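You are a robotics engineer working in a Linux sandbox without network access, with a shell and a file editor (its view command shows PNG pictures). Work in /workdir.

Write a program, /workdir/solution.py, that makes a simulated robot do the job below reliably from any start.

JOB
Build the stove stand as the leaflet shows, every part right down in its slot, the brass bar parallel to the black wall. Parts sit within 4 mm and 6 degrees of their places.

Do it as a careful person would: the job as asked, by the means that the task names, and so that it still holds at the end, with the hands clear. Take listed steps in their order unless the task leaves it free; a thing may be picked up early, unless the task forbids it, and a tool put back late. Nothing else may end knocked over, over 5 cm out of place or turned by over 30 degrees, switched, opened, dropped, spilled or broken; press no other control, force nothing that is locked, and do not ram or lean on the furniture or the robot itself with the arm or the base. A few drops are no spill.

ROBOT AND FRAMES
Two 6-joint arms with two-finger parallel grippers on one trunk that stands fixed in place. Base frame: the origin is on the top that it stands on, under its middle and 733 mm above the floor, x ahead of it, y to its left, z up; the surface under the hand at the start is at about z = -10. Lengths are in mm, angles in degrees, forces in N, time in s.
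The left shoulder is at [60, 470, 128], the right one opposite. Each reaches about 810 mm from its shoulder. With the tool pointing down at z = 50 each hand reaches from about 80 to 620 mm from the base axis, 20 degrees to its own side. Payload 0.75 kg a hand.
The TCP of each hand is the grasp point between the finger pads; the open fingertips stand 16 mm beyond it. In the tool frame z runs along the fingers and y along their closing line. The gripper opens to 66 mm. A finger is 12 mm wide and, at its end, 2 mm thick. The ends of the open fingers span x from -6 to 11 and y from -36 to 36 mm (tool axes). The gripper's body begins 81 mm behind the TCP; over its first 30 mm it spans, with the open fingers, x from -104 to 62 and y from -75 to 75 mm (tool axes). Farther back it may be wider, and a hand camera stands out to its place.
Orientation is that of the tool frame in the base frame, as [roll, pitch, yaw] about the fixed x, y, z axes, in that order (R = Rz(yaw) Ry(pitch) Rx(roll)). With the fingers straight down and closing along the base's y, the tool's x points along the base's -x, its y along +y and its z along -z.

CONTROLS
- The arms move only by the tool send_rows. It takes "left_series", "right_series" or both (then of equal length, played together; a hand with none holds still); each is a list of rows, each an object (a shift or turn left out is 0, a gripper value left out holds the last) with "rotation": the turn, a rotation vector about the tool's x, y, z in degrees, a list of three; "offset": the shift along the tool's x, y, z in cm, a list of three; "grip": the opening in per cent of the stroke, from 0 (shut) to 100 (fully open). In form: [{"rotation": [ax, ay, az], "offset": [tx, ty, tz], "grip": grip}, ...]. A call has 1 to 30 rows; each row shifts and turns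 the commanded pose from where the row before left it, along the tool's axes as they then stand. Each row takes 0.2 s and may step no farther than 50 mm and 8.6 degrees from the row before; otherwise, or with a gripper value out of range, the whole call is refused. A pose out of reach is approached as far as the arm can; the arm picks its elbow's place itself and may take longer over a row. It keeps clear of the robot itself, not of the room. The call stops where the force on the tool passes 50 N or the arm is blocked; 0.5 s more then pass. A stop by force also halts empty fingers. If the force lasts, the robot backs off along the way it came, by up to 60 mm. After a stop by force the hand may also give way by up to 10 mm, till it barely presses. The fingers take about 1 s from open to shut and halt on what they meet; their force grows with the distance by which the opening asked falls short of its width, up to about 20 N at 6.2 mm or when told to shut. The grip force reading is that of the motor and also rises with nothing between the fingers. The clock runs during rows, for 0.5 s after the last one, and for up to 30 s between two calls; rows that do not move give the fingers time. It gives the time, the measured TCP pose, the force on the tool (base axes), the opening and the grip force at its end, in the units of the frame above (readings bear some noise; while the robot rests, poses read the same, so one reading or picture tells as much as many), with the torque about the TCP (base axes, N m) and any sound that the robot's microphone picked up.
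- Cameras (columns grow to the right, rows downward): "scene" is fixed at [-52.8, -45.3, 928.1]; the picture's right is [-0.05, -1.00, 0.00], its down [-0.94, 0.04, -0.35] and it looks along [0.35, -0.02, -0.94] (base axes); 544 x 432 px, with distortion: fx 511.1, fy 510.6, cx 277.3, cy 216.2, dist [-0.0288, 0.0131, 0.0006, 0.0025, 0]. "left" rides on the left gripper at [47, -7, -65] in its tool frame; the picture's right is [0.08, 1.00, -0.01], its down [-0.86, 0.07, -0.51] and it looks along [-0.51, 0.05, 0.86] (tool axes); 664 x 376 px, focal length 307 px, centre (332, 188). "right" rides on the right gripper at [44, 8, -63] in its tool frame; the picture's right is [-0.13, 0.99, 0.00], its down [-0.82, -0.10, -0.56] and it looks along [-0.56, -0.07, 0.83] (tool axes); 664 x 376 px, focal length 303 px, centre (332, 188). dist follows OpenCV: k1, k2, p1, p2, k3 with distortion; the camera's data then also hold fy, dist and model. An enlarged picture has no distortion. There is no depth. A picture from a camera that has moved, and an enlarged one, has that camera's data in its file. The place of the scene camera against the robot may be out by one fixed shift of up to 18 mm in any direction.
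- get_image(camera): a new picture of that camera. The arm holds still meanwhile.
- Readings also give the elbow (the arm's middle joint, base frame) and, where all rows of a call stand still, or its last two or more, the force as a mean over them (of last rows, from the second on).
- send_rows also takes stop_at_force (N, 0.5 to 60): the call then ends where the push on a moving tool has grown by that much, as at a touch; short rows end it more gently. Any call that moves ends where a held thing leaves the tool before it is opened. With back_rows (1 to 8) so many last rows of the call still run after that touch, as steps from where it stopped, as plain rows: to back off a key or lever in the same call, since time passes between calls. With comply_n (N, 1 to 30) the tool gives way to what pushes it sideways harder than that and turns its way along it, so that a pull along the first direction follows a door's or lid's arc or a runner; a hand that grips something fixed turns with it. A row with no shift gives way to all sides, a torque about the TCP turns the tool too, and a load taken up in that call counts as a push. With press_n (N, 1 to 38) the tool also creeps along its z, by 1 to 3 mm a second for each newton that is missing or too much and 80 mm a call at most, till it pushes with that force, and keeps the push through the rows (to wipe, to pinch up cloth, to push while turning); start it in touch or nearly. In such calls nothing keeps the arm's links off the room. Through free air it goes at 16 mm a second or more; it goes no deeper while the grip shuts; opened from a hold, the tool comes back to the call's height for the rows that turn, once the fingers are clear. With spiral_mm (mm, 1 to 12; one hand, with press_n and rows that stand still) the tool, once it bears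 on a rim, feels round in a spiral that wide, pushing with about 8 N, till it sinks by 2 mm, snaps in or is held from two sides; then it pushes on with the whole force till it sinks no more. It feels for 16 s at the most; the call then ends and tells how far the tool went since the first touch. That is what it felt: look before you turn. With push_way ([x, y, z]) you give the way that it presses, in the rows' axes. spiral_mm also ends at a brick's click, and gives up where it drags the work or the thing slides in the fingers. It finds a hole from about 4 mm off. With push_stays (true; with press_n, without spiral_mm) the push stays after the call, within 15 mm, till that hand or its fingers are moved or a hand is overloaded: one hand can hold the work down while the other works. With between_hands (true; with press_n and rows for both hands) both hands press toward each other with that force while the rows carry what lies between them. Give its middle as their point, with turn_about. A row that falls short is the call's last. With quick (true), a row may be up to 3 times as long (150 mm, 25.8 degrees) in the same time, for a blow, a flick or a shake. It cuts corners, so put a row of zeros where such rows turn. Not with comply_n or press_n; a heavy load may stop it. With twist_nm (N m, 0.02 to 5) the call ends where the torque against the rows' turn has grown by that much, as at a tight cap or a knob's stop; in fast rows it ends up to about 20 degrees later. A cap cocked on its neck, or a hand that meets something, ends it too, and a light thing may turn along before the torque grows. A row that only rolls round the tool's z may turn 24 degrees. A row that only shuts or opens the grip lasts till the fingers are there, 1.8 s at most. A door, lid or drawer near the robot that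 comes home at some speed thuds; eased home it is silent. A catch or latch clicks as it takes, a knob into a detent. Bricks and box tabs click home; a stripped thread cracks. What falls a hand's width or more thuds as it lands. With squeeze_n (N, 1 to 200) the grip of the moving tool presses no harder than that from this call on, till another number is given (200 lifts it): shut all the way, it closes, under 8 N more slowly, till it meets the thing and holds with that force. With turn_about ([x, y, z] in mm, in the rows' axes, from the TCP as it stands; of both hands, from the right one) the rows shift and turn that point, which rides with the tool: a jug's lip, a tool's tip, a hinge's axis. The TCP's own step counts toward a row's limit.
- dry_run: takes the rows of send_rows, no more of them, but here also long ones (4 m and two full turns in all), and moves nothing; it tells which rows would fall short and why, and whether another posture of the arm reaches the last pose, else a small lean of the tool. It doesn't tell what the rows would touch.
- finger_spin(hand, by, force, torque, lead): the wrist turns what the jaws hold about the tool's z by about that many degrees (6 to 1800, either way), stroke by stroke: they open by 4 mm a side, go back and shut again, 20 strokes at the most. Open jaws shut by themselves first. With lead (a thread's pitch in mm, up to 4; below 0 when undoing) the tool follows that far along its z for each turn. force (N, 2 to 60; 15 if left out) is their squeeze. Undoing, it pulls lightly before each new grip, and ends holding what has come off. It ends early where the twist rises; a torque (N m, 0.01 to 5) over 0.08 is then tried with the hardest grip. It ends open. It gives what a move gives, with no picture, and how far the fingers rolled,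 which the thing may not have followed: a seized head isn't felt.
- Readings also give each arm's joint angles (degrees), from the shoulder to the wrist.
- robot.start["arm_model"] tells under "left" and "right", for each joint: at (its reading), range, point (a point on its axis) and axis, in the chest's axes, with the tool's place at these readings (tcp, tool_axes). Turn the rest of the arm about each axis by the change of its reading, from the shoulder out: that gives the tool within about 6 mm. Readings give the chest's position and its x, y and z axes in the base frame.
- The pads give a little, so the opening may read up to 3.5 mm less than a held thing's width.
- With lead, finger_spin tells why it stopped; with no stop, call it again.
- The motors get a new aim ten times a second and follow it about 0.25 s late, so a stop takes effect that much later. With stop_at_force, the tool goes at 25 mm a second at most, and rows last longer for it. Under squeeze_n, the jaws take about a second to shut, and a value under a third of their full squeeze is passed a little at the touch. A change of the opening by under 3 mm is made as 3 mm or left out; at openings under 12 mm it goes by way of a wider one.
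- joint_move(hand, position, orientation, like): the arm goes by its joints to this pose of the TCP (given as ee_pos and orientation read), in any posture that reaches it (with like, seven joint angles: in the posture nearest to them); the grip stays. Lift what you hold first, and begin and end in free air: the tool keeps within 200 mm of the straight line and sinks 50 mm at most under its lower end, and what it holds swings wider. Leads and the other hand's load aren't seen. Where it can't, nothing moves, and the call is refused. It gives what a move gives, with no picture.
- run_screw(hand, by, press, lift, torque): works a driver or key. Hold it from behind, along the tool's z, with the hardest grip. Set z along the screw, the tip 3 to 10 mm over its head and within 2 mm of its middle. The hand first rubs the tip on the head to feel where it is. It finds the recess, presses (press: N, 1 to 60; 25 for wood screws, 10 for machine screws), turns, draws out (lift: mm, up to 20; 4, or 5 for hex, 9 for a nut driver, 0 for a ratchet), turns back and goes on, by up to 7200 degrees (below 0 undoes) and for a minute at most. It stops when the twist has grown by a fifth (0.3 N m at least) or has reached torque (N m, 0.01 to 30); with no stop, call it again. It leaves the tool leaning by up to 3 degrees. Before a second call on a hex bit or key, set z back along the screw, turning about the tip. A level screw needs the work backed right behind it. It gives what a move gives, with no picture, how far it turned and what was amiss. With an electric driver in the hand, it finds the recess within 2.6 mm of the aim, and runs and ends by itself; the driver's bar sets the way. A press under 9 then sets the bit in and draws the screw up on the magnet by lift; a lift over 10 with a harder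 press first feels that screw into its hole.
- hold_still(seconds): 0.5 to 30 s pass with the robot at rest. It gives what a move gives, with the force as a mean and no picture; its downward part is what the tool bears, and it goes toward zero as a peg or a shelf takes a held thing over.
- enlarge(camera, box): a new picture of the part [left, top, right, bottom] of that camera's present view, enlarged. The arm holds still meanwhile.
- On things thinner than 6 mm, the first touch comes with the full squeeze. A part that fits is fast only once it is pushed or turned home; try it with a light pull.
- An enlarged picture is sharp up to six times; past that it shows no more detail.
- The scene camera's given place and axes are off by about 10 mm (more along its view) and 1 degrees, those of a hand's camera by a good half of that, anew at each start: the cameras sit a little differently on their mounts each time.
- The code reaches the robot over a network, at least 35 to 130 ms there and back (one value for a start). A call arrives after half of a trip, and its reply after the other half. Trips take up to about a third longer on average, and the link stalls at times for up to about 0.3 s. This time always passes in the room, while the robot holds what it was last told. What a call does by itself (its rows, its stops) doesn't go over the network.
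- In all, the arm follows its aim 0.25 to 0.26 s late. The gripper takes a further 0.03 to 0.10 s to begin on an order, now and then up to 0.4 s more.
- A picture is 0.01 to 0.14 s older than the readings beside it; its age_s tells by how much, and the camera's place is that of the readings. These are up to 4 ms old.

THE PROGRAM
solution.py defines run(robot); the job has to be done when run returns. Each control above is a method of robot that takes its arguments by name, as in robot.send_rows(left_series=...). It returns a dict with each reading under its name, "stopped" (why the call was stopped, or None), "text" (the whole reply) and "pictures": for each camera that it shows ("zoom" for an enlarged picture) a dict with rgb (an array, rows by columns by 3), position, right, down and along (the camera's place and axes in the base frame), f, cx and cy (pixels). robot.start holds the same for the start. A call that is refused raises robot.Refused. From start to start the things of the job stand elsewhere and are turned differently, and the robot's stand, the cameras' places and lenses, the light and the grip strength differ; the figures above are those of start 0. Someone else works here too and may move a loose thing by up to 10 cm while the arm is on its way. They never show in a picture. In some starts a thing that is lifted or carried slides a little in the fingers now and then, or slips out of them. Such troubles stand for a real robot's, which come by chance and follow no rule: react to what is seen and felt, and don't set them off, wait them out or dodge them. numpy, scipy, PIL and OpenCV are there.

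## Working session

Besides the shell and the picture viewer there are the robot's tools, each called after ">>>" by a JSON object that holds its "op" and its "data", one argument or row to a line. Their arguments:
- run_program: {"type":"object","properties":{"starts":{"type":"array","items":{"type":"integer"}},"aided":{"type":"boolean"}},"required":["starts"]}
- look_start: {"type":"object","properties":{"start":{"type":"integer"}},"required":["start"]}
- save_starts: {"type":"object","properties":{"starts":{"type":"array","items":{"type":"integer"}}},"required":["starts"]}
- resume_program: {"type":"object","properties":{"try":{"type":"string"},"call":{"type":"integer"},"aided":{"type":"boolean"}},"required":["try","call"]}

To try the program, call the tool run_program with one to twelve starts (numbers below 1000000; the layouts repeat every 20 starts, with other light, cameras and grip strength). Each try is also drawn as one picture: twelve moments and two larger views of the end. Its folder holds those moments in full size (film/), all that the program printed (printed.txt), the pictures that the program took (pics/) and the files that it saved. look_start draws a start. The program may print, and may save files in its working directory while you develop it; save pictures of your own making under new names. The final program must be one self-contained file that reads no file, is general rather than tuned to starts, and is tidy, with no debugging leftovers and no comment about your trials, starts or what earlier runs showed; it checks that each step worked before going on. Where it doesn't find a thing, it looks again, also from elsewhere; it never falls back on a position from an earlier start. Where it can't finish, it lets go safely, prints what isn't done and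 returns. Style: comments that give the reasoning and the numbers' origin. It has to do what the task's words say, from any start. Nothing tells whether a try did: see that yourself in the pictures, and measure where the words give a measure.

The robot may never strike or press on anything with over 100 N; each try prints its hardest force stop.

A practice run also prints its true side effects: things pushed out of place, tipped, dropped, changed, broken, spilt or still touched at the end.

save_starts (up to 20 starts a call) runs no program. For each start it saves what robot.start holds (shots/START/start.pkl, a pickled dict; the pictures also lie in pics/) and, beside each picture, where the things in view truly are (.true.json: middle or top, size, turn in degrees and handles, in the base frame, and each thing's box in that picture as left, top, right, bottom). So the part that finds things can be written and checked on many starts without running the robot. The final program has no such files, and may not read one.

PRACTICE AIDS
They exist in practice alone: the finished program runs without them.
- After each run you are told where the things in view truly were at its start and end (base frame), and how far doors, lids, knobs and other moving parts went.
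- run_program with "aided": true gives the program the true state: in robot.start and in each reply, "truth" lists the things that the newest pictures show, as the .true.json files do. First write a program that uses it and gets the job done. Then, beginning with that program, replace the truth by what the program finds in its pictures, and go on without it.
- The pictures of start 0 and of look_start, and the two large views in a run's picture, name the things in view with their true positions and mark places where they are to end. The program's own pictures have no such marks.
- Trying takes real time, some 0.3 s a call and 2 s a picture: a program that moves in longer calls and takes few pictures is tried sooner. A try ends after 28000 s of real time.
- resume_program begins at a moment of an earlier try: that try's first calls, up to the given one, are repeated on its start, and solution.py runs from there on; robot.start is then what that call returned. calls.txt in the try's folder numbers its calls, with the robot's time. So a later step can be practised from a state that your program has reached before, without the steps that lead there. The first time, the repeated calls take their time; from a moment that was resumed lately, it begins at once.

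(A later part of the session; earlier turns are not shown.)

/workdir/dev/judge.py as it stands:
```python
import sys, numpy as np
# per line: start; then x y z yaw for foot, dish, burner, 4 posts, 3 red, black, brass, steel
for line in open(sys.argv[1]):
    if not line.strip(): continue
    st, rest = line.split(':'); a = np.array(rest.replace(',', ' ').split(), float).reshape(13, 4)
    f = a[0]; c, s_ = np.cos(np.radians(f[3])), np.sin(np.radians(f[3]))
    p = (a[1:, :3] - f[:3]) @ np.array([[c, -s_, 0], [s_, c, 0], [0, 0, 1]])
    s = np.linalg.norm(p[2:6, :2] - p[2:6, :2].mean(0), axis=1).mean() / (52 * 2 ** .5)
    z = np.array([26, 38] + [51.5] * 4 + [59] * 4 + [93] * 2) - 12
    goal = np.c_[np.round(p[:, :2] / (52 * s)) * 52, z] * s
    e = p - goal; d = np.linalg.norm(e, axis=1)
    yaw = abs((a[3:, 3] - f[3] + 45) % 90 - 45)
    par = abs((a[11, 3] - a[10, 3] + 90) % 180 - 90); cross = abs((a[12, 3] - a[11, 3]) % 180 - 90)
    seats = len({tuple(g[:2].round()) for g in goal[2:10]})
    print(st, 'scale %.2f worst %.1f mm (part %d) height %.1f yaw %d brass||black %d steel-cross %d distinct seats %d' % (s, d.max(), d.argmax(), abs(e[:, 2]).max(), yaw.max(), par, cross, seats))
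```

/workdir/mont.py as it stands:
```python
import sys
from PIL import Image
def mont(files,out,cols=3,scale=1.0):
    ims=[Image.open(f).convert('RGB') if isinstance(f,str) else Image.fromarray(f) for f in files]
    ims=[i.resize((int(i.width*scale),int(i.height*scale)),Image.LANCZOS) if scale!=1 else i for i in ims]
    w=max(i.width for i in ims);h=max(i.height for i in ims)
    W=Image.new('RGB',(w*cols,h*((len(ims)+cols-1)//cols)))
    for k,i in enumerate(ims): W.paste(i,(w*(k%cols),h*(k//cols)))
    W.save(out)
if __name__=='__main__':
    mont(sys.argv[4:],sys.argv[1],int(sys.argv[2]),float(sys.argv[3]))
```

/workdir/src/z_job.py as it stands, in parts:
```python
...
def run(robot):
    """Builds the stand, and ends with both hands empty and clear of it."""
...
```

View /workdir/runs/040_start181/film.png

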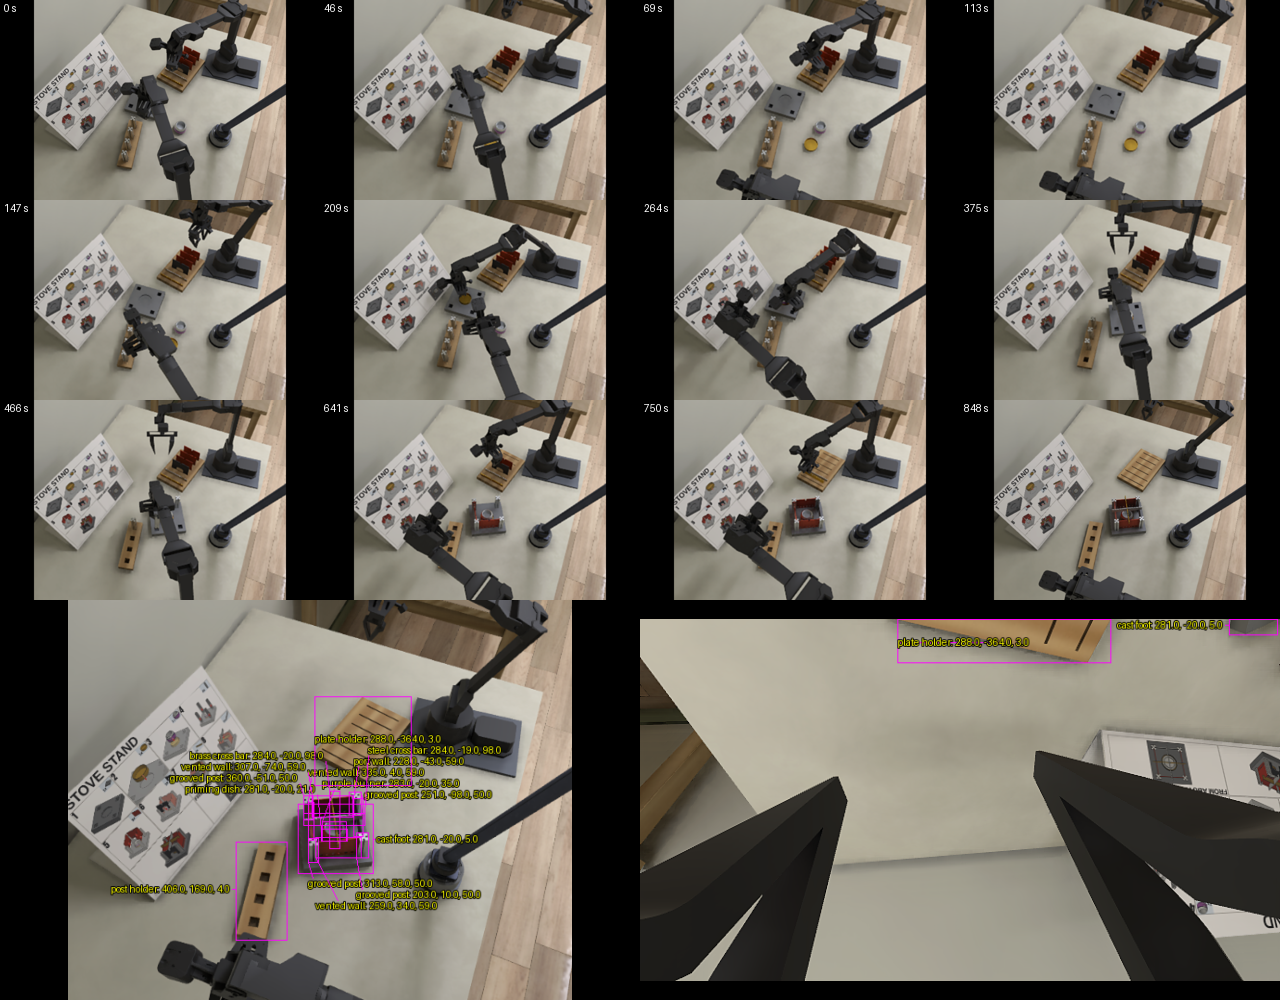

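>>> {"op": "run_program", "data": {
  "starts": [192,193,194,195,196,197,198,199,201,203,207,211],
  "aided": false
}}

```text
start 192: the program ran to its end; ended at 717 s after 436 calls; force stops 0; side effects: none; picture: runs/041_start192/film.png
truly, at the start (base frame, mm): cast foot middle [240.0, 3.0, 4.0], turned 105.0 degrees; priming dish middle [-50.0, 280.0, 1.0], turned 109.0 degrees; purple burner middle [107.0, -4.0, 10.0], turned -16.0 degrees; grooved post middle [226.0, 343.0, 42.0], turned 93.0 degrees; grooved post middle [229.0, 297.0, 42.0], turned 93.0 degrees; grooved post middle [231.0, 250.0, 42.0], turned -81.0 degrees; grooved post middle [234.0, 204.0, 42.0], turned 93.0 degrees; vented wall middle [374.0, -293.0, 31.0], turned -152.0 degrees; vented wall middle [357.0, -262.0, 31.0], turned -152.0 degrees; vented wall middle [340.0, -231.0, 31.0], turned -152.0 degrees; port wall middle [324.0, -201.0, 31.0], turned -152.0 degrees; brass cross bar middle [290.0, -137.0, 15.0], turned -152.0 degrees; steel cross bar middle [307.0, -169.0, 15.0], turned -152.0 degrees; leaflet middle [474.0, 98.0, 125.0], turned -75.0 degrees; plate holder middle [332.0, -215.0, 3.0], turned -62.0 degrees; post holder middle [230.0, 274.0, 3.0], turned -87.0 degrees
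truly, at the end (base frame, mm): cast foot middle [240.0, 3.0, 4.0], turned 105.0 degrees; priming dish middle [240.0, 3.0, 17.0], turned 150.0 degrees; purple burner middle [240.0, 3.0, 29.0], turned 30.0 degrees; grooved post middle [180.0, 37.0, 41.0], turned 15.0 degrees; grooved post middle [274.0, 62.0, 41.0], turned 105.0 degrees; grooved post middle [299.0, -31.0, 41.0], turned -75.0 degrees; grooved post middle [205.0, -57.0, 41.0], turned 105.0 degrees; vented wall middle [227.0, 49.0, 48.0], turned 15.0 degrees; vented wall middle [287.0, 15.0, 48.0], turned 105.0 degrees; vented wall middle [251.0, -44.0, 48.0], turned -165.0 degrees; port wall middle [193.0, -11.0, 48.0], turned -75.0 degrees; brass cross bar middle [240.0, 2.0, 80.0], turned -76.0 degrees; steel cross bar middle [240.0, 2.0, 80.0], turned -165.0 degrees; post holder middle [230.0, 274.0, 3.0], turned -87.0 degrees; plate holder middle [332.0, -216.0, 3.0], turned -62.0 degrees
The stand is built.

start 193: the program ran to its end; ended at 827 s after 498 calls; force stops 0; side effects: none; picture: runs/041_start193/film.png
truly, at the start (base frame, mm): cast foot middle [408.0, -60.0, 5.0], turned -93.0 degrees; priming dish middle [224.0, -74.0, 1.0], turned -83.0 degrees; purple burner middle [271.0, 376.0, 10.0], turned -78.0 degrees; grooved post middle [254.0, 275.0, 43.0], turned 179.0 degrees; grooved post middle [255.0, 228.0, 43.0], turned 91.0 degrees; grooved post middle [255.0, 181.0, 43.0], turned -95.0 degrees; grooved post middle [256.0, 134.0, 43.0], turned 177.0 degrees; vented wall middle [405.0, -414.0, 32.0], turned 169.0 degrees; vented wall middle [412.0, -379.0, 32.0], turned 169.0 degrees; vented wall middle [419.0, -344.0, 32.0], turned 169.0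 degrees; port wall middle [426.0, -309.0, 32.0], turned 169.0 degrees; brass cross bar middle [440.0, -239.0, 15.0], turned 169.0 degrees; steel cross bar middle [433.0, -274.0, 15.0], turned 169.0 degrees; plate holder middle [423.0, -326.0, 3.0], turned -101.0 degrees; post holder middle [255.0, 204.0, 4.0], turned -89.0 degrees; leaflet middle [617.0, 11.0, 120.0], turned -92.0 degrees
truly, at the end (base frame, mm): cast foot middle [313.0, 0.0, 5.0], turned -82.0 degrees; priming dish middle [314.0, 0.0, 18.0], turned -74.0 degrees; purple burner middle [314.0, 0.0, 29.0], turned 53.0 degrees; grooved post middle [258.0, 41.0, 42.0], turned -172.0 degrees; grooved post middle [368.0, -42.0, 42.0], turned -83.0 degrees; grooved post middle [355.0, 55.0, 42.0], turned -82.0 degrees; grooved post middle [271.0, -55.0, 42.0], turned -173.0 degrees; vented wall middle [306.0, 48.0, 49.0], turned 8.0 degrees; vented wall middle [362.0, 5.0, 49.0], turned 98.0 degrees; vented wall middle [320.0, -48.0, 49.0], turned -172.0 degrees; port wall middle [264.0, -7.0, 49.0], turned -82.0 degrees; brass cross bar middle [313.0, -1.0, 80.0], turned -82.0 degrees; steel cross bar middle [314.0, 0.0, 80.0], turned -172.0 degrees; plate holder middle [421.0, -329.0, 3.0], turned -101.0 degrees; post holder middle [252.0, 212.0, 4.0], turned -91.0 degrees
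The stand is built.

start 194: the program ran to its end; ended at 881 s after 526 calls; force stops 0; side effects: none; picture: runs/041_start194/film.png
truly, at the start (base frame, mm): cast foot middle [216.0, -110.0, 8.0], turned 34.0 degrees; priming dish middle [372.0, -136.0, 4.0], turned 53.0 degrees; purple burner middle [444.0, -51.0, 14.0], turned -9.0 degrees; grooved post middle [283.0, 196.0, 49.0], turned -12.0 degrees; grooved post middle [271.0, 147.0, 49.0], turned 77.0 degrees; grooved post middle [260.0, 98.0, 49.0], turned 75.0 degrees; grooved post middle [248.0, 49.0, 49.0], turned 74.0 degrees; vented wall middle [235.0, -540.0, 37.0], turned 169.0 degrees; vented wall middle [242.0, -502.0, 37.0], turned 169.0 degrees; vented wall middle [249.0, -465.0, 37.0], turned 169.0 degrees; port wall middle [256.0, -427.0, 37.0], turned 169.0 degrees; brass cross bar middle [271.0, -352.0, 19.0], turned 169.0 degrees; steel cross bar middle [263.0, -390.0, 19.0], turned 169.0 degrees; plate holder middle [253.0, -446.0, 6.0], turned -101.0 degrees; post holder middle [266.0, 123.0, 7.0], turned -103.0 degrees
truly, at the end (base frame, mm): cast foot middle [165.0, -49.0, 8.0], turned 42.0 degrees; priming dish middle [165.0, -50.0, 22.0], turned 63.0 degrees; purple burner middle [165.0, -51.0, 34.0], turned 2.0 degrees; grooved post middle [238.0, -53.0, 48.0], turned -48.0 degrees; grooved post middle [91.0, -44.0, 48.0], turned 132.0 degrees; grooved post middle [169.0, 25.0, 48.0], turned 132.0 degrees; grooved post middle [160.0, -123.0, 48.0], turned 41.0 degrees; vented wall middle [200.0, -87.0, 55.0], turned -138.0 degrees; vented wall middle [130.0, -10.0, 55.0], turned -138.0 degrees; vented wall middle [204.0, -14.0, 55.0], turned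 -48.0 degrees; port wall middle [125.0, -83.0, 55.0], turned 132.0 degrees; brass cross bar middle [165.0, -48.0, 89.0], turned -47.0 degrees; steel cross bar middle [164.0, -48.0, 89.0], turned -139.0 degrees; plate holder middle [253.0, -447.0, 6.0], turned -101.0 degrees
The stand is built.

start 195: the program ran to its end; ended at 765 s after 459 calls; force stops 0; side effects: none; picture: runs/041_start195/film.png
truly, at the start (base frame, mm): cast foot middle [270.0, 73.0, 12.0], turned 98.0 degrees; priming dish middle [503.0, -15.0, 8.0], turned -6.0 degrees; purple burner middle [205.0, 347.0, 18.0], turned -174.0 degrees; grooved post middle [476.0, 346.0, 52.0], turned -172.0 degrees; grooved post middle [485.0, 297.0, 52.0], turned 100.0 degrees; grooved post middle [493.0, 249.0, 52.0], turned 100.0 degrees; grooved post middle [502.0, 200.0, 52.0], turned 100.0 degrees; vented wall middle [548.0, -392.0, 40.0], turned -151.0 degrees; vented wall middle [530.0, -359.0, 40.0], turned -151.0 degrees; vented wall middle [512.0, -327.0, 40.0], turned -151.0 degrees; port wall middle [494.0, -294.0, 40.0], turned -151.0 degrees; brass cross bar middle [457.0, -228.0, 23.0], turned -151.0 degrees; steel cross bar middle [475.0, -261.0, 23.0], turned -151.0 degrees; post holder middle [489.0, 273.0, 11.0], turned -80.0 degrees; plate holder middle [503.0, -310.0, 10.0], turned -61.0 degrees; leaflet middle [706.0, 85.0, 129.0], turned -101.0 degrees
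truly, at the end (base frame, mm): cast foot middle [243.0, 2.0, 12.0], turned 104.0 degrees; priming dish middle [243.0, 2.0, 26.0], turned 32.0 degrees; purple burner middle [242.0, 2.0, 37.0], turned 172.0 degrees; grooved post middle [305.0, -35.0, 51.0], turned 104.0 degrees; grooved post middle [205.0, -60.0, 51.0], turned 13.0 degrees; grooved post middle [281.0, 64.0, 51.0], turned 14.0 degrees; grooved post middle [181.0, 40.0, 51.0], turned 14.0 degrees; vented wall middle [255.0, -48.0, 58.0], turned -166.0 degrees; vented wall middle [293.0, 15.0, 58.0], turned 104.0 degrees; vented wall middle [231.0, 52.0, 58.0], turned 14.0 degrees; port wall middle [194.0, -11.0, 58.0], turned -76.0 degrees; brass cross bar middle [244.0, 2.0, 92.0], turned -76.0 degrees; steel cross bar middle [243.0, 3.0, 92.0], turned -166.0 degrees; plate holder middle [503.0, -313.0, 10.0], turned -60.0 degrees; post holder middle [488.0, 273.0, 11.0], turned -80.0 degrees
The stand is built.

start 196: the program ran to its end; ended at 805 s after 499 calls; force stops 0; side effects: none; picture: runs/041_start196/film.png
truly, at the start (base frame, mm): cast foot middle [360.0, -19.0, 11.0], turned 80.0 degrees; priming dish middle [365.0, 411.0, 6.0], turned -5.0 degrees; purple burner middle [197.0, 299.0, 17.0], turned -39.0 degrees; grooved post middle [418.0, 293.0, 56.0], turned 82.0 degrees; grooved post middle [409.0, 238.0, 56.0], turned -98.0 degrees; grooved post middle [400.0, 182.0, 56.0], turned -4.0 degrees; grooved post middle [391.0, 126.0, 56.0], turned -15.0 degrees; vented wall middle [198.0, -359.0, 43.0], turned 152.0 degrees; vented wall middle [217.0, -321.0, 43.0], turned 152.0 degrees; vented wall middle [237.0, -283.0, 43.0], turned 152.0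 degrees; port wall middle [257.0, -245.0, 43.0], turned 152.0 degrees; brass cross bar middle [297.0, -169.0, 23.0], turned 152.0 degrees; steel cross bar middle [277.0, -207.0, 23.0], turned 152.0 degrees; plate holder middle [247.0, -264.0, 8.0], turned -118.0 degrees; post holder middle [404.0, 210.0, 10.0], turned -99.0 degrees; leaflet middle [687.0, -159.0, 135.0], turned -101.0 degrees
truly, at the end (base frame, mm): cast foot middle [244.0, -3.0, 11.0], turned 112.0 degrees; priming dish middle [245.0, -3.0, 26.0], turned 52.0 degrees; purple burner middle [244.0, -3.0, 40.0], turned -166.0 degrees; grooved post middle [212.0, -79.0, 55.0], turned 22.0 degrees; grooved post middle [320.0, -35.0, 55.0], turned -158.0 degrees; grooved post middle [276.0, 74.0, 55.0], turned -67.0 degrees; grooved post middle [168.0, 29.0, 55.0], turned -68.0 degrees; vented wall middle [222.0, 50.0, 64.0], turned 22.0 degrees; vented wall middle [299.0, 19.0, 64.0], turned 112.0 degrees; vented wall middle [266.0, -58.0, 64.0], turned -158.0 degrees; port wall middle [191.0, -25.0, 64.0], turned -68.0 degrees; brass cross bar middle [244.0, -3.0, 102.0], turned -67.0 degrees; steel cross bar middle [244.0, -3.0, 102.0], turned -158.0 degrees; plate holder middle [245.0, -268.0, 8.0], turned -117.0 degrees; post holder middle [403.0, 211.0, 10.0], turned -99.0 degrees
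The stand is built.

start 197: the program ran to its end; ended at 819 s after 507 calls; force stops 0; side effects: none; picture: runs/041_start197/film.png
truly, at the start (base frame, mm): cast foot middle [370.0, 126.0, 6.0], turned -167.0 degrees; priming dish middle [231.0, 152.0, 2.0], turned 112.0 degrees; purple burner middle [183.0, 319.0, 12.0], turned 11.0 degrees; grooved post middle [273.0, 416.0, 45.0], turned 93.0 degrees; grooved post middle [280.0, 368.0, 45.0], turned 104.0 degrees; grooved post middle [286.0, 320.0, 45.0], turned 98.0 degrees; grooved post middle [293.0, 272.0, 45.0], turned 98.0 degrees; vented wall middle [323.0, -254.0, 34.0], turned -168.0 degrees; vented wall middle [315.0, -217.0, 34.0], turned -168.0 degrees; vented wall middle [307.0, -181.0, 34.0], turned -168.0 degrees; port wall middle [300.0, -147.0, 34.0], turned -168.0 degrees; brass cross bar middle [284.0, -73.0, 16.0], turned -168.0 degrees; steel cross bar middle [292.0, -109.0, 16.0], turned -168.0 degrees; plate holder middle [303.0, -163.0, 4.0], turned -78.0 degrees; post holder middle [283.0, 344.0, 5.0], turned -82.0 degrees; leaflet middle [606.0, 26.0, 135.0], turned -78.0 degrees
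truly, at the end (base frame, mm): cast foot middle [239.0, 16.0, 6.0], turned -171.0 degrees; priming dish middle [240.0, 16.0, 19.0], turned 125.0 degrees; purple burner middle [241.0, 17.0, 31.0], turned 112.0 degrees; grooved post middle [297.0, -26.0, 44.0], turned 9.0 degrees; grooved post middle [197.0, -42.0, 44.0], turned 9.0 degrees; grooved post middle [181.0, 58.0, 44.0], turned 9.0 degrees; grooved post middle [281.0, 73.0, 44.0], turned 99.0 degrees; vented wall middle [231.0, 66.0, 51.0], turned 9.0 degrees; vented wall middle [289.0, 23.0, 51.0], turned 99.0 degrees; vented wall middle [248.0, -35.0, 51.0], turned -171.0 degrees; port wall middle [189.0, 7.0, 51.0], turned -81.0 degrees; brass cross bar middle [239.0, 15.0, 84.0], turned -81.0 degrees; steel cross bar middle [239.0, 15.0, 84.0], turned 9.0 degrees; post holder middle [281.0, 346.0, 5.0], turned -82.0 degrees; plate holder middle [305.0, -174.0, 4.0], turned -78.0 degrees
The stand is built.

start 198: the program ran to its end; ended at 770 s after 456 calls; force stops 0; side effects: none; picture: runs/041_start198/film.png
truly, at the start (base frame, mm): cast foot middle [297.0, 5.0, 7.0], turned 167.0 degrees; priming dish middle [219.0, 399.0, 3.0], turned -112.0 degrees; purple burner middle [107.0, 228.0, 12.0], turned -51.0 degrees; grooved post middle [369.0, 271.0, 44.0], turned 157.0 degrees; grooved post middle [350.0, 230.0, 44.0], turned 68.0 degrees; grooved post middle [331.0, 189.0, 44.0], turned 65.0 degrees; grooved post middle [311.0, 147.0, 44.0], turned 65.0 degrees; vented wall middle [281.0, -305.0, 33.0], turned -168.0 degrees; vented wall middle [274.0, -272.0, 33.0], turned -168.0 degrees; vented wall middle [267.0, -238.0, 33.0], turned -168.0 degrees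; port wall middle [261.0, -206.0, 33.0], turned -168.0 degrees; brass cross bar middle [247.0, -136.0, 17.0], turned -168.0 degrees; steel cross bar middle [254.0, -170.0, 17.0], turned -168.0 degrees; post holder middle [340.0, 209.0, 6.0], turned -115.0 degrees; plate holder middle [264.0, -221.0, 5.0], turned -78.0 degrees; leaflet middle [586.0, 133.0, 120.0], turned -88.0 degrees
truly, at the end (base frame, mm): cast foot middle [284.0, -12.0, 7.0], turned 172.0 degrees; priming dish middle [285.0, -12.0, 20.0], turned 148.0 degrees; purple burner middle [285.0, -12.0, 31.0], turned -30.0 degrees; grooved post middle [324.0, -66.0, 43.0], turned -98.0 degrees; grooved post middle [230.0, -52.0, 43.0], turned -99.0 degrees; grooved post middle [338.0, 28.0, 43.0], turned -8.0 degrees; grooved post middle [244.0, 41.0, 43.0], turned -9.0 degrees; vented wall middle [290.0, 34.0, 50.0], turned -8.0 degrees; vented wall middle [331.0, -19.0, 50.0], turned -98.0 degrees; vented wall middle [277.0, -59.0, 50.0], turned 172.0 degrees; port wall middle [237.0, -6.0, 50.0], turned -99.0 degrees; brass cross bar middle [283.0, -12.0, 81.0], turned -98.0 degrees; steel cross bar middle [283.0, -12.0, 81.0], turned 172.0 degrees; plate holder middle [265.0, -227.0, 5.0], turned -78.0 degrees; post holder middle [338.0, 210.0, 6.0], turned -115.0 degrees
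The stand is built.

start 199: the program ran to its end; ended at 847 s after 529 calls; force stops 0; side effects: none; picture: runs/041_start199/film.png
truly, at the start (base frame, mm): cast foot middle [331.0, 6.0, 7.0], turned 158.0 degrees; priming dish middle [180.0, 70.0, 3.0], turned 142.0 degrees; purple burner middle [318.0, 395.0, 13.0], turned 136.0 degrees; grooved post middle [376.0, 308.0, 47.0], turned 89.0 degrees; grooved post middle [376.0, 258.0, 47.0], turned -177.0 degrees; grooved post middle [375.0, 209.0, 47.0], turned 89.0 degrees; grooved post middle [374.0, 159.0, 47.0], turned 89.0 degrees; vented wall middle [261.0, -337.0, 36.0], turned -170.0 degrees; vented wall middle [255.0, -300.0, 36.0], turned -170.0 degrees; vented wall middle [248.0, -263.0, 36.0], turned -170.0 degrees; port wall middle [242.0, -227.0, 36.0], turned -170.0 degrees; brass cross bar middle [228.0, -151.0, 18.0], turned -170.0 degrees; steel cross bar middle [235.0, -188.0, 18.0], turned -170.0 degrees; post holder middle [375.0, 234.0, 6.0], turned -91.0 degrees; plate holder middle [245.0, -244.0, 5.0], turned -80.0 degrees; leaflet middle [596.0, -36.0, 131.0], turned -83.0 degrees
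truly, at the end (base frame, mm): cast foot middle [279.0, -22.0, 7.0], turned 172.0 degrees; priming dish middle [279.0, -22.0, 21.0], turned 166.0 degrees; purple burner middle [279.0, -22.0, 33.0], turned -83.0 degrees; grooved post middle [323.0, -80.0, 46.0], turned 172.0 degrees; grooved post middle [221.0, -65.0, 46.0], turned 81.0 degrees; grooved post middle [338.0, 22.0, 46.0], turned -8.0 degrees; grooved post middle [235.0, 37.0, 46.0], turned -8.0 degrees; vented wall middle [286.0, 29.0, 54.0], turned -8.0 degrees; vented wall middle [331.0, -30.0, 54.0], turned -98.0 degrees; vented wall middle [273.0, -72.0, 54.0], turned 171.0 degrees; port wall middle [229.0, -14.0, 54.0], turned -98.0 degrees; brass cross bar middle [279.0, -21.0, 87.0], turned -97.0 degrees; steel cross bar middle [279.0, -21.0, 87.0], turned 171.0 degrees; post holder middle [372.0, 234.0, 6.0], turned -91.0 degrees; plate holder middle [245.0, -245.0, 5.0], turned -80.0 degrees
The stand is built.

start 201: the program ran to its end; ended at 832 s after 513 calls; force stops 0; side effects: none; picture: runs/041_start201/film.png
truly, at the start (base frame, mm): cast foot middle [421.0, -88.0, 5.0], turned -92.0 degrees; priming dish middle [223.0, 110.0, 0.0], turned 136.0 degrees; purple burner middle [201.0, 9.0, 12.0], turned 35.0 degrees; grooved post middle [403.0, 249.0, 51.0], turned 97.0 degrees; grooved post middle [410.0, 192.0, 51.0], turned -80.0 degrees; grooved post middle [417.0, 135.0, 51.0], turned -80.0 degrees; grooved post middle [423.0, 78.0, 51.0], turned 97.0 degrees; vented wall middle [257.0, -464.0, 38.0], turned 163.0 degrees; vented wall middle [270.0, -423.0, 38.0], turned 163.0 degrees; vented wall middle [283.0, -381.0, 38.0], turned 163.0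 degrees; port wall middle [295.0, -342.0, 38.0], turned 163.0 degrees; brass cross bar middle [321.0, -257.0, 18.0], turned 163.0 degrees; steel cross bar middle [309.0, -298.0, 18.0], turned -17.0 degrees; post holder middle [413.0, 163.0, 4.0], turned -83.0 degrees; plate holder middle [289.0, -360.0, 3.0], turned -107.0 degrees; leaflet middle [693.0, 9.0, 134.0], turned -104.0 degrees
truly, at the end (base frame, mm): cast foot middle [282.0, -19.0, 5.0], turned -65.0 degrees; priming dish middle [283.0, -19.0, 21.0], turned -114.0 degrees; purple burner middle [283.0, -19.0, 35.0], turned 65.0 degrees; grooved post middle [252.0, -98.0, 50.0], turned 24.0 degrees; grooved post middle [361.0, -48.0, 50.0], turned -64.0 degrees; grooved post middle [203.0, 11.0, 50.0], turned -66.0 degrees; grooved post middle [311.0, 60.0, 50.0], turned 116.0 degrees; vented wall middle [336.0, 5.0, 59.0], turned 115.0 degrees; vented wall middle [257.0, 35.0, 59.0], turned 25.0 degrees; vented wall middle [306.0, -74.0, 59.0], turned -155.0 degrees; port wall middle [227.0, -44.0, 59.0], turned -65.0 degrees; brass cross bar middle [282.0, -19.0, 98.0], turned -66.0 degrees; steel cross bar middle [282.0, -19.0, 98.0], turned 25.0 degrees; plate holder middle [289.0, -362.0, 3.0], turned -107.0 degrees; post holder middle [410.0, 165.0, 4.0], turned -82.0 degrees
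The stand is built.

start 203: the program ran to its end; ended at 760 s after 462 calls; force stops 0; side effects: none; picture: runs/041_start203/film.png
truly, at the start (base frame, mm): cast foot middle [225.0, 63.0, 10.0], turned 76.0 degrees; priming dish middle [286.0, 240.0, 6.0], turned -148.0 degrees; purple burner middle [365.0, -65.0, 16.0], turned 161.0 degrees; grooved post middle [442.0, 282.0, 51.0], turned 58.0 degrees; grooved post middle [420.0, 236.0, 51.0], turned 149.0 degrees; grooved post middle [399.0, 190.0, 51.0], turned 65.0 degrees; grooved post middle [377.0, 144.0, 51.0], turned 161.0 degrees; vented wall middle [228.0, -330.0, 39.0], turned 166.0 degrees; vented wall middle [238.0, -292.0, 39.0], turned 166.0 degrees; vented wall middle [247.0, -255.0, 39.0], turned 166.0 degrees; port wall middle [257.0, -218.0, 39.0], turned 166.0 degrees; brass cross bar middle [276.0, -143.0, 21.0], turned 166.0 degrees; steel cross bar middle [267.0, -180.0, 21.0], turned 166.0 degrees; post holder middle [409.0, 213.0, 9.0], turned -115.0 degrees; plate holder middle [252.0, -236.0, 8.0], turned -104.0 degrees; leaflet middle [648.0, 28.0, 136.0], turned -112.0 degrees
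truly, at the end (base frame, mm): cast foot middle [186.0, 6.0, 10.0], turned 94.0 degrees; priming dish middle [186.0, 7.0, 24.0], turned -116.0 degrees; purple burner middle [186.0, 8.0, 36.0], turned -13.0 degrees; grooved post middle [138.0, -51.0, 50.0], turned 4.0 degrees; grooved post middle [243.0, -43.0, 50.0], turned 4.0 degrees; grooved post middle [235.0, 63.0, 50.0], turned 4.0 degrees; grooved post middle [129.0, 55.0, 50.0], turned 94.0 degrees; vented wall middle [181.0, 58.0, 58.0], turned -175.0 degrees; vented wall middle [238.0, 10.0, 58.0], turned -86.0 degrees; vented wall middle [190.0, -46.0, 58.0], turned -175.0 degrees; port wall middle [133.0, 1.0, 57.0], turned -85.0 degrees; brass cross bar middle [186.0, 5.0, 92.0], turned -85.0 degrees; steel cross bar middle [187.0, 5.0, 92.0], turned -175.0 degrees; plate holder middle [252.0, -237.0, 8.0], turned -104.0 degrees; post holder middle [406.0, 215.0, 9.0], turned -115.0 degrees
The stand is built.

start 207: the program ran to its end; ended at 754 s after 461 calls; force stops 0; side effects: none; picture: runs/041_start207/film.png
truly, at the start (base frame, mm): cast foot middle [193.0, -54.0, 11.0], turned -167.0 degrees; priming dish middle [317.0, 187.0, 6.0], turned -123.0 degrees; purple burner middle [576.0, 395.0, 17.0], turned -70.0 degrees; grooved post middle [452.0, 181.0, 54.0], turned 104.0 degrees; grooved post middle [470.0, 130.0, 54.0], turned 110.0 degrees; grooved post middle [489.0, 80.0, 54.0], turned -63.0 degrees; grooved post middle [508.0, 29.0, 54.0], turned 110.0 degrees; vented wall middle [425.0, -332.0, 42.0], turned 5.0 degrees; vented wall middle [421.0, -291.0, 42.0], turned -174.0 degrees; vented wall middle [417.0, -250.0, 42.0], turned -174.0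 degrees; port wall middle [413.0, -209.0, 42.0], turned -174.0 degrees; brass cross bar middle [405.0, -128.0, 22.0], turned -174.0 degrees; steel cross bar middle [409.0, -168.0, 22.0], turned 6.0 degrees; post holder middle [480.0, 105.0, 9.0], turned -70.0 degrees; plate holder middle [415.0, -230.0, 8.0], turned -84.0 degrees; leaflet middle [673.0, -62.0, 131.0], turned -100.0 degrees
truly, at the end (base frame, mm): cast foot middle [193.0, -54.0, 11.0], turned -167.0 degrees; priming dish middle [193.0, -55.0, 26.0], turned -171.0 degrees; purple burner middle [192.0, -55.0, 39.0], turned -148.0 degrees; grooved post middle [260.0, -96.0, 53.0], turned 104.0 degrees; grooved post middle [151.0, -122.0, 53.0], turned 103.0 degrees; grooved post middle [235.0, 14.0, 53.0], turned -167.0 degrees; grooved post middle [125.0, -13.0, 53.0], turned 13.0 degrees; vented wall middle [180.0, 1.0, 61.0], turned 14.0 degrees; vented wall middle [248.0, -42.0, 61.0], turned -77.0 degrees; vented wall middle [207.0, -109.0, 61.0], turned -166.0 degrees; port wall middle [138.0, -69.0, 61.0], turned -76.0 degrees; brass cross bar middle [193.0, -55.0, 98.0], turned -77.0 degrees; steel cross bar middle [194.0, -55.0, 98.0], turned 14.0 degrees; plate holder middle [415.0, -230.0, 8.0], turned -85.0 degrees
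The stand is built.

start 211: the program ran to its end; ended at 923 s after 542 calls; force stops 0; side effects: none; picture: runs/041_start211/film.png
truly, at the start (base frame, mm): cast foot middle [439.0, -70.0, 3.0], turned -114.0 degrees; priming dish middle [205.0, 181.0, -1.0], turned -153.0 degrees; purple burner middle [465.0, 371.0, 9.0], turned 177.0 degrees; grooved post middle [569.0, 194.0, 44.0], turned 152.0 degrees; grooved post middle [543.0, 151.0, 44.0], turned -31.0 degrees; grooved post middle [517.0, 108.0, 44.0], turned 59.0 degrees; grooved post middle [491.0, 66.0, 44.0], turned -28.0 degrees; vented wall middle [399.0, -416.0, 32.0], turned -175.0 degrees; vented wall middle [395.0, -378.0, 32.0], turned -176.0 degrees; vented wall middle [392.0, -340.0, 32.0], turned -175.0 degrees; port wall middle [389.0, -304.0, 32.0], turned -175.0 degrees; brass cross bar middle [383.0, -226.0, 14.0], turned -175.0 degrees; steel cross bar middle [386.0, -264.0, 14.0], turned -175.0 degrees; post holder middle [530.0, 130.0, 2.0], turned -121.0 degrees; plate holder middle [391.0, -321.0, 1.0], turned -85.0 degrees; leaflet middle [725.0, -10.0, 118.0], turned -94.0 degrees
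truly, at the end (base frame, mm): cast foot middle [300.0, -27.0, 3.0], turned -161.0 degrees; priming dish middle [301.0, -28.0, 17.0], turned -34.0 degrees; purple burner middle [300.0, -28.0, 29.0], turned -81.0 degrees; grooved post middle [268.0, -93.0, 43.0], turned 110.0 degrees; grooved post middle [367.0, -59.0, 43.0], turned -70.0 degrees; grooved post middle [332.0, 40.0, 43.0], turned 20.0 degrees; grooved post middle [234.0, 5.0, 43.0], turned -71.0 degrees; vented wall middle [349.0, -10.0, 50.0], turned 109.0 degrees; vented wall middle [283.0, 22.0, 50.0], turned 19.0 degrees; vented wall middle [317.0, -77.0, 50.0], turned -160.0 degrees; port wall middle [251.0, -45.0, 50.0], turned -70.0 degrees; brass cross bar middle [300.0, -28.0, 84.0], turned -70.0 degrees; steel cross bar middle [301.0, -28.0, 84.0], turned -160.0 degrees; plate holder middle [391.0, -325.0, 1.0], turned -85.0 degrees
The stand is built.
```

```bash
cd /workdir && for d in runs/040_*; do echo "$d: $(grep joint_move $d/calls.txt | tail -n +3 | awk '{printf "%s(%ss) ",$1,$2}')"; done; cut -d' ' -f4- runs/040_*/calls.txt | sort | uniq -c; ls runs/040_start191/pics | head -8; ls runs/040_start191/pics | wc -l; ls runs/040_start191/film
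```

```text
runs/040_start180: 
runs/040_start181: 
runs/040_start182: 
runs/040_start183: 
runs/040_start184: 
runs/040_start185: 
runs/040_start186: 
runs/040_start187: 
runs/040_start188: 
runs/040_start189: 
runs/040_start190: 
runs/040_start191: 
   1926 enlarge
     24 joint_move
   3693 send_rows
000_left.json
000_left.png
000_right.json
000_right.png
000_scene.json
000_scene.png
008_zoom.json
008_zoom.png
354
00_0s.png
01_45s.png
02_69s.png
03_114s.png
04_164s.png
05_207s.png
06_292s.png
07_362s.png
08_504s.png
09_695s.png
10_774s.png
11_895s.png
```

```bash
cd /workdir && cat > dev/e041.txt <<'E'
192: 240 3 4 105, 240 3 17 0, 240 3 29 0, 180 37 41 15, 274 62 41 105, 299 -31 41 -75, 205 -57 41 105, 227 49 48 15, 287 15 48 105, 251 -44 48 -165, 193 -11 48 -75, 240 2 80 -76, 240 2 80 -165
193: 313 0 5 -82, 314 0 18 0, 314 0 29 0, 258 41 42 -172, 368 -42 42 -83, 355 55 42 -82, 271 -55 42 -173, 306 48 49 8, 362 5 49 98, 320 -48 49 -172, 264 -7 49 -82, 313 -1 80 -82, 314 0 80 -172
194: 165 -49 8 42, 165 -50 22 0, 165 -51 34 0, 238 -53 48 -48, 91 -44 48 132, 169 25 48 132, 160 -123 48 41, 200 -87 55 -138, 130 -10 55 -138, 204 -14 55 -48, 125 -83 55 132, 165 -48 89 -47, 164 -48 89 -139
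195: 243 2 12 104, 243 2 26 0, 242 2 37 0, 305 -35 51 104, 205 -60 51 13, 281 64 51 14, 181 40 51 14, 255 -48 58 -166, 293 15 58 104, 231 52 58 14, 194 -11 58 -76, 244 2 92 -76, 243 3 92 -166
196: 244 -3 11 112, 245 -3 26 0, 244 -3 40 0, 212 -79 55 22, 320 -35 55 -158, 276 74 55 -67, 168 29 55 -68, 222 50 64 22, 299 19 64 112, 266 -58 64 -158, 191 -25 64 -68, 244 -3 102 -67, 244 -3 102 -158
197: 239 16 6 -171, 240 16 19 0, 241 17 31 0, 297 -26 44 9, 197 -42 44 9, 181 58 44 9, 281 73 44 99, 231 66 51 9, 289 23 51 99, 248 -35 51 -171, 189 7 51 -81, 239 15 84 -81, 239 15 84 9
198: 284 -12 7 172, 285 -12 20 0, 285 -12 31 0, 324 -66 43 -98, 230 -52 43 -99, 338 28 43 -8, 244 41 43 -9, 290 34 50 -8, 331 -19 50 -98, 277 -59 50 172, 237 -6 50 -99, 283 -12 81 -98, 283 -12 81 172
199: 279 -22 7 172, 279 -22 21 0, 279 -22 33 0, 323 -80 46 172, 221 -65 46 81, 338 22 46 -8, 235 37 46 -8, 286 29 54 -8, 331 -30 54 -98, 273 -72 54 171, 229 -14 54 -98, 279 -21 87 -97, 279 -21 87 171
201: 282 -19 5 -65, 283 -19 21 0, 283 -19 35 0, 252 -98 50 24, 361 -48 50 -64, 203 11 50 -66, 311 60 50 116, 336 5 59 115, 257 35 59 25, 306 -74 59 -155, 227 -44 59 -65, 282 -19 98 -66, 282 -19 98 25
203: 186 6 10 94, 186 7 24 0, 186 8 36 0, 138 -51 50 4, 243 -43 50 4, 235 63 50 4, 129 55 50 94, 181 58 58 -175, 238 10 58 -86, 190 -46 58 -175, 133 1 57 -85, 186 5 92 -85, 187 5 92 -175
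207: 193 -54 11 -167, 193 -55 26 0, 192 -55 39 0, 260 -96 53 104, 151 -122 53 103, 235 14 53 -167, 125 -13 53 13, 180 1 61 14, 248 -42 61 -77, 207 -109 61 -166, 138 -69 61 -76, 193 -55 98 -77, 194 -55 98 14
211: 300 -27 3 -161, 301 -28 17 0, 300 -28 29 0, 268 -93 43 110, 367 -59 43 -70, 332 40 43 20, 234 5 43 -71, 349 -10 50 109, 283 22 50 19, 317 -77 50 -160, 251 -45 50 -70, 300 -28 84 -70, 301 -28 84 -160
E
python3 dev/judge.py dev/e041.txt
for d in runs/041_*; do echo "$d: $(grep joint_move $d/calls.txt | tail -n +3 | awk '{printf "%s(%ss) ",$1,$2}')"; done
cmp solution.py old/final040.py && cmp solution.py runs/041_start211/solution.py && echo same
python3 mont.py /tmp/ends041.png 4 0.6 runs/041_*/film/11_*.png
```

```text
192 scale 0.93 worst 1.6 mm (part 8) height 0.7 yaw 1 brass||black 1 steel-cross 1 distinct seats 8
193 scale 0.94 worst 1.9 mm (part 7) height 1.1 yaw 1 brass||black 0 steel-cross 0 distinct seats 8
194 scale 1.00 worst 2.0 mm (part 1) height 0.4 yaw 1 brass||black 1 steel-cross 2 distinct seats 8
195 scale 0.99 worst 1.2 mm (part 1) height 0.7 yaw 1 brass||black 0 steel-cross 0 distinct seats 8
196 scale 1.12 worst 1.2 mm (part 0) height 0.7 yaw 1 brass||black 1 steel-cross 1 distinct seats 8
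197 scale 0.97 worst 2.2 mm (part 1) height 0.7 yaw 0 brass||black 0 steel-cross 0 distinct seats 8
198 scale 0.91 worst 1.1 mm (part 6) height 0.3 yaw 1 brass||black 1 steel-cross 0 distinct seats 8
199 scale 0.99 worst 1.7 mm (part 8) height 0.5 yaw 1 brass||black 1 steel-cross 2 distinct seats 8
201 scale 1.15 worst 1.5 mm (part 8) height 0.3 yaw 1 brass||black 1 steel-cross 1 distinct seats 8
203 scale 1.02 worst 2.1 mm (part 1) height 0.9 yaw 1 brass||black 0 steel-cross 0 distinct seats 8
207 scale 1.08 worst 2.5 mm (part 9) height 0.9 yaw 1 brass||black 1 steel-cross 1 distinct seats 8
211 scale 1.00 worst 1.4 mm (part 11) height 0.4 yaw 1 brass||black 0 steel-cross 0 distinct seats 8
runs/041_start192: 
runs/041_start193: 
runs/041_start194: 377(629.6s) 
runs/041_start195: 
runs/041_start196: 
runs/041_start197: 
runs/041_start198: 
runs/041_start199: 
runs/041_start201: 
runs/041_start203: 
runs/041_start207: 
runs/041_start211: 
same
```

View /tmp/ends041.png

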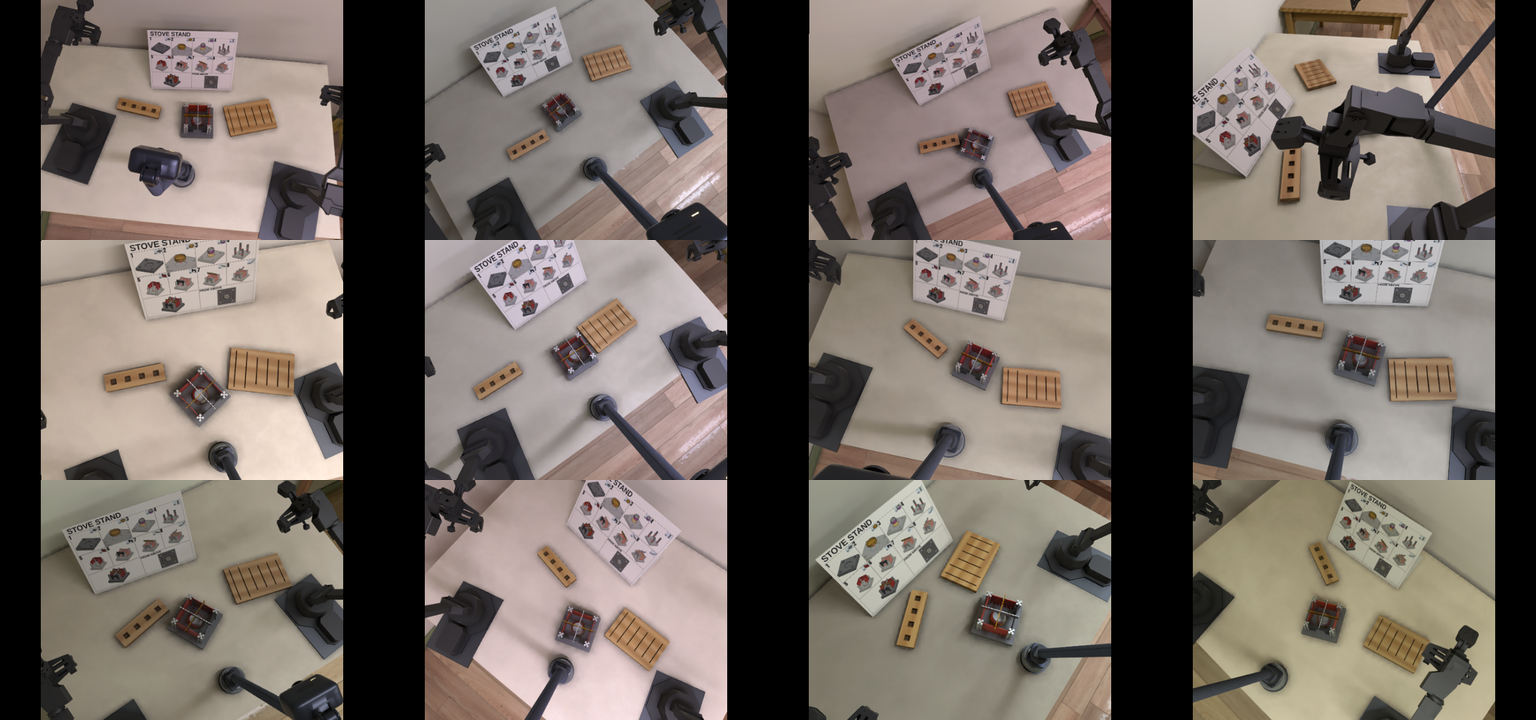

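```bash
cd /workdir && sed -n 340,410p runs/041_start194/calls.txt | awk '{printf "%s %s %s | ",$1,$2,$4}'; echo; ls runs/041_start194/pics/*.png | awk -F/ '{print $4}' | awk -F_ '$1>=335 && $1<=410' | tr '\n' ' '; python3 mont.py /tmp/s194.png 4 0.42 $(ls runs/041_start194/pics/*.png | awk -F/ '{split($4,a,"_"); if (a[1]+0>=345 && a[1]+0<=405) print}')
```

```text
340 573.4 send_rows | 341 574.6 send_rows | 342 576.7 send_rows | 343 583.4 send_rows | 344 584.2 send_rows | 345 584.4 enlarge | 346 584.6 enlarge | 347 587.1 send_rows | 348 587.2 enlarge | 349 587.4 enlarge | 350 590.2 send_rows | 351 592.4 send_rows | 352 594.6 send_rows | 353 595.8 send_rows | 354 597.1 send_rows | 355 598.5 send_rows | 356 599.9 send_rows | 357 600.9 send_rows | 358 601.0 enlarge | 359 601.2 enlarge | 360 602.6 send_rows | 361 604.6 send_rows | 362 606.6 send_rows | 363 608.2 send_rows | 364 608.3 enlarge | 365 608.5 enlarge | 366 609.7 send_rows | 367 616.3 send_rows | 368 617.3 send_rows | 369 619.4 send_rows | 370 619.5 enlarge | 371 619.7 enlarge | 372 621.4 send_rows | 373 623.3 send_rows | 374 625.3 send_rows | 375 626.5 send_rows | 376 628.8 send_rows | 377 629.6 joint_move | 378 630.6 send_rows | 379 631.6 send_rows | 380 632.6 send_rows | 381 633.8 send_rows | 382 635.7 send_rows | 383 636.9 send_rows | 384 638.3 send_rows | 385 642.0 send_rows | 386 642.1 enlarge | 387 645.4 send_rows | 388 645.5 enlarge | 389 650.7 send_rows | 390 650.7 enlarge | 391 653.6 send_rows | 392 656.6 send_rows | 393 658.8 send_rows | 394 658.8 enlarge | 395 659.0 enlarge | 396 660.7 send_rows | 397 662.7 send_rows | 398 664.6 send_rows | 399 665.8 send_rows | 400 667.8 send_rows | 401 674.1 send_rows | 402 674.3 enlarge | 403 674.5 enlarge | 404 677.0 send_rows | 405 677.1 enlarge | 406 677.3 enlarge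 | 407 680.1 send_rows | 408 682.2 send_rows | 409 684.4 send_rows | 410 686.6 send_rows | 
337_zoom.png 338_zoom.png 343_zoom.png 344_zoom.png 353_zoom.png 354_zoom.png 356_zoom.png 357_zoom.png 365_zoom.png 366_zoom.png 372_zoom.png 373_zoom.png 379_zoom.png 380_zoom.png 389_zoom.png 390_zoom.png 392_zoom.png 393_zoom.png 402_zoom.png 403_zoom.png 409_zoom.png 410_zoom.png 
```

```bash
cd /workdir && python3 - <<'E'
import glob, subprocess
d='runs/041_start194'
calls=[int(l.split()[0]) for l in open(d+'/calls.txt') if 'enlarge' in l]
pics=sorted(glob.glob(d+'/pics/*_zoom.png'))
print(len(calls),len(pics))
sel=[(c,p) for c,p in zip(calls,pics) if 364<=c<=406]
print(sel)
subprocess.run(['python3','mont.py','/tmp/s194.png','4','0.55']+[p for _,p in sel[:12]])
E
```

```text
168 168
[(364, 'runs/041_start194/pics/409_zoom.png'), (365, 'runs/041_start194/pics/410_zoom.png'), (370, 'runs/041_start194/pics/415_zoom.png'), (371, 'runs/041_start194/pics/416_zoom.png'), (386, 'runs/041_start194/pics/432_zoom.png'), (388, 'runs/041_start194/pics/434_zoom.png'), (390, 'runs/041_start194/pics/436_zoom.png'), (394, 'runs/041_start194/pics/440_zoom.png'), (395, 'runs/041_start194/pics/441_zoom.png'), (402, 'runs/041_start194/pics/449_zoom.png'), (403, 'runs/041_start194/pics/450_zoom.png'), (405, 'runs/041_start194/pics/452_zoom.png'), (406, 'runs/041_start194/pics/453_zoom.png')]
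```

View /tmp/s194.png

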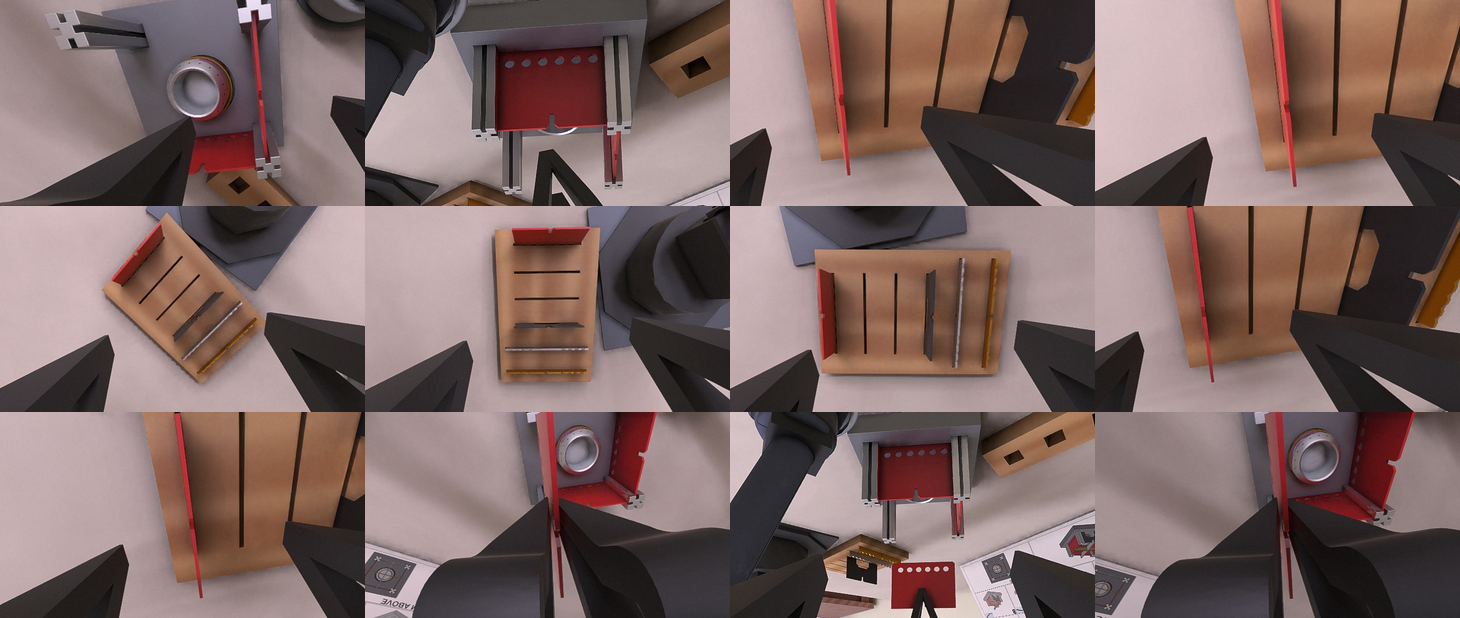

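```bash
cd /workdir && python3 - <<'E'
import glob, itertools
for d in sorted(glob.glob('runs/04[01]_*')):
    k=[l.split()[3] for l in open(d+'/calls.txt')]
    g=[len(list(v)) for n,v in itertools.groupby(k) if n=='enlarge']
    s=''.join(map(str,g)); 
    print(d[-3:], 'extra picture pairs', g.count(2)-58, s[s.index('2')-4:].replace('22222','.'))
E
cmp solution.py old/final040.py && echo unchanged; grep -nE "open\(|truth|pickle|imwrite" solution.py
```

```text
180 extra picture pairs 0 111122221222211..........111
181 extra picture pairs 0 1111222212222111111..........111
182 extra picture pairs 0 111122221222211..........111
183 extra picture pairs 0 111122221222211..........111
184 extra picture pairs 1 111122221...........111
185 extra picture pairs 0 111122221222211..........111
186 extra picture pairs 0 111122221..........2222111
187 extra picture pairs 0 111122221..........2222111
188 extra picture pairs 1 11112222122221111..........2111
189 extra picture pairs 0 111122221..........2222111
190 extra picture pairs 0 111122221..........2222111
191 extra picture pairs 6 11112222122221111...........2111
192 extra picture pairs 0 111122221..........2222111
193 extra picture pairs 1 11112222122221111..........2111
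194 extra picture pairs 2 11112222122221111......22111....111
195 extra picture pairs 0 111122221222211..........111
196 extra picture pairs 0 11112222122221111..........111
197 extra picture pairs 0 1111222212222111111..........111
198 extra picture pairs 0 111122221222211..........111
199 extra picture pairs 10 111122221222211............111
201 extra picture pairs 2 1111222212222111111..........22111
203 extra picture pairs 0 111122221222211..........111
207 extra picture pairs 1 111122221...........111
211 extra picture pairs 9 11112222122221111...........2222111
unchanged
```

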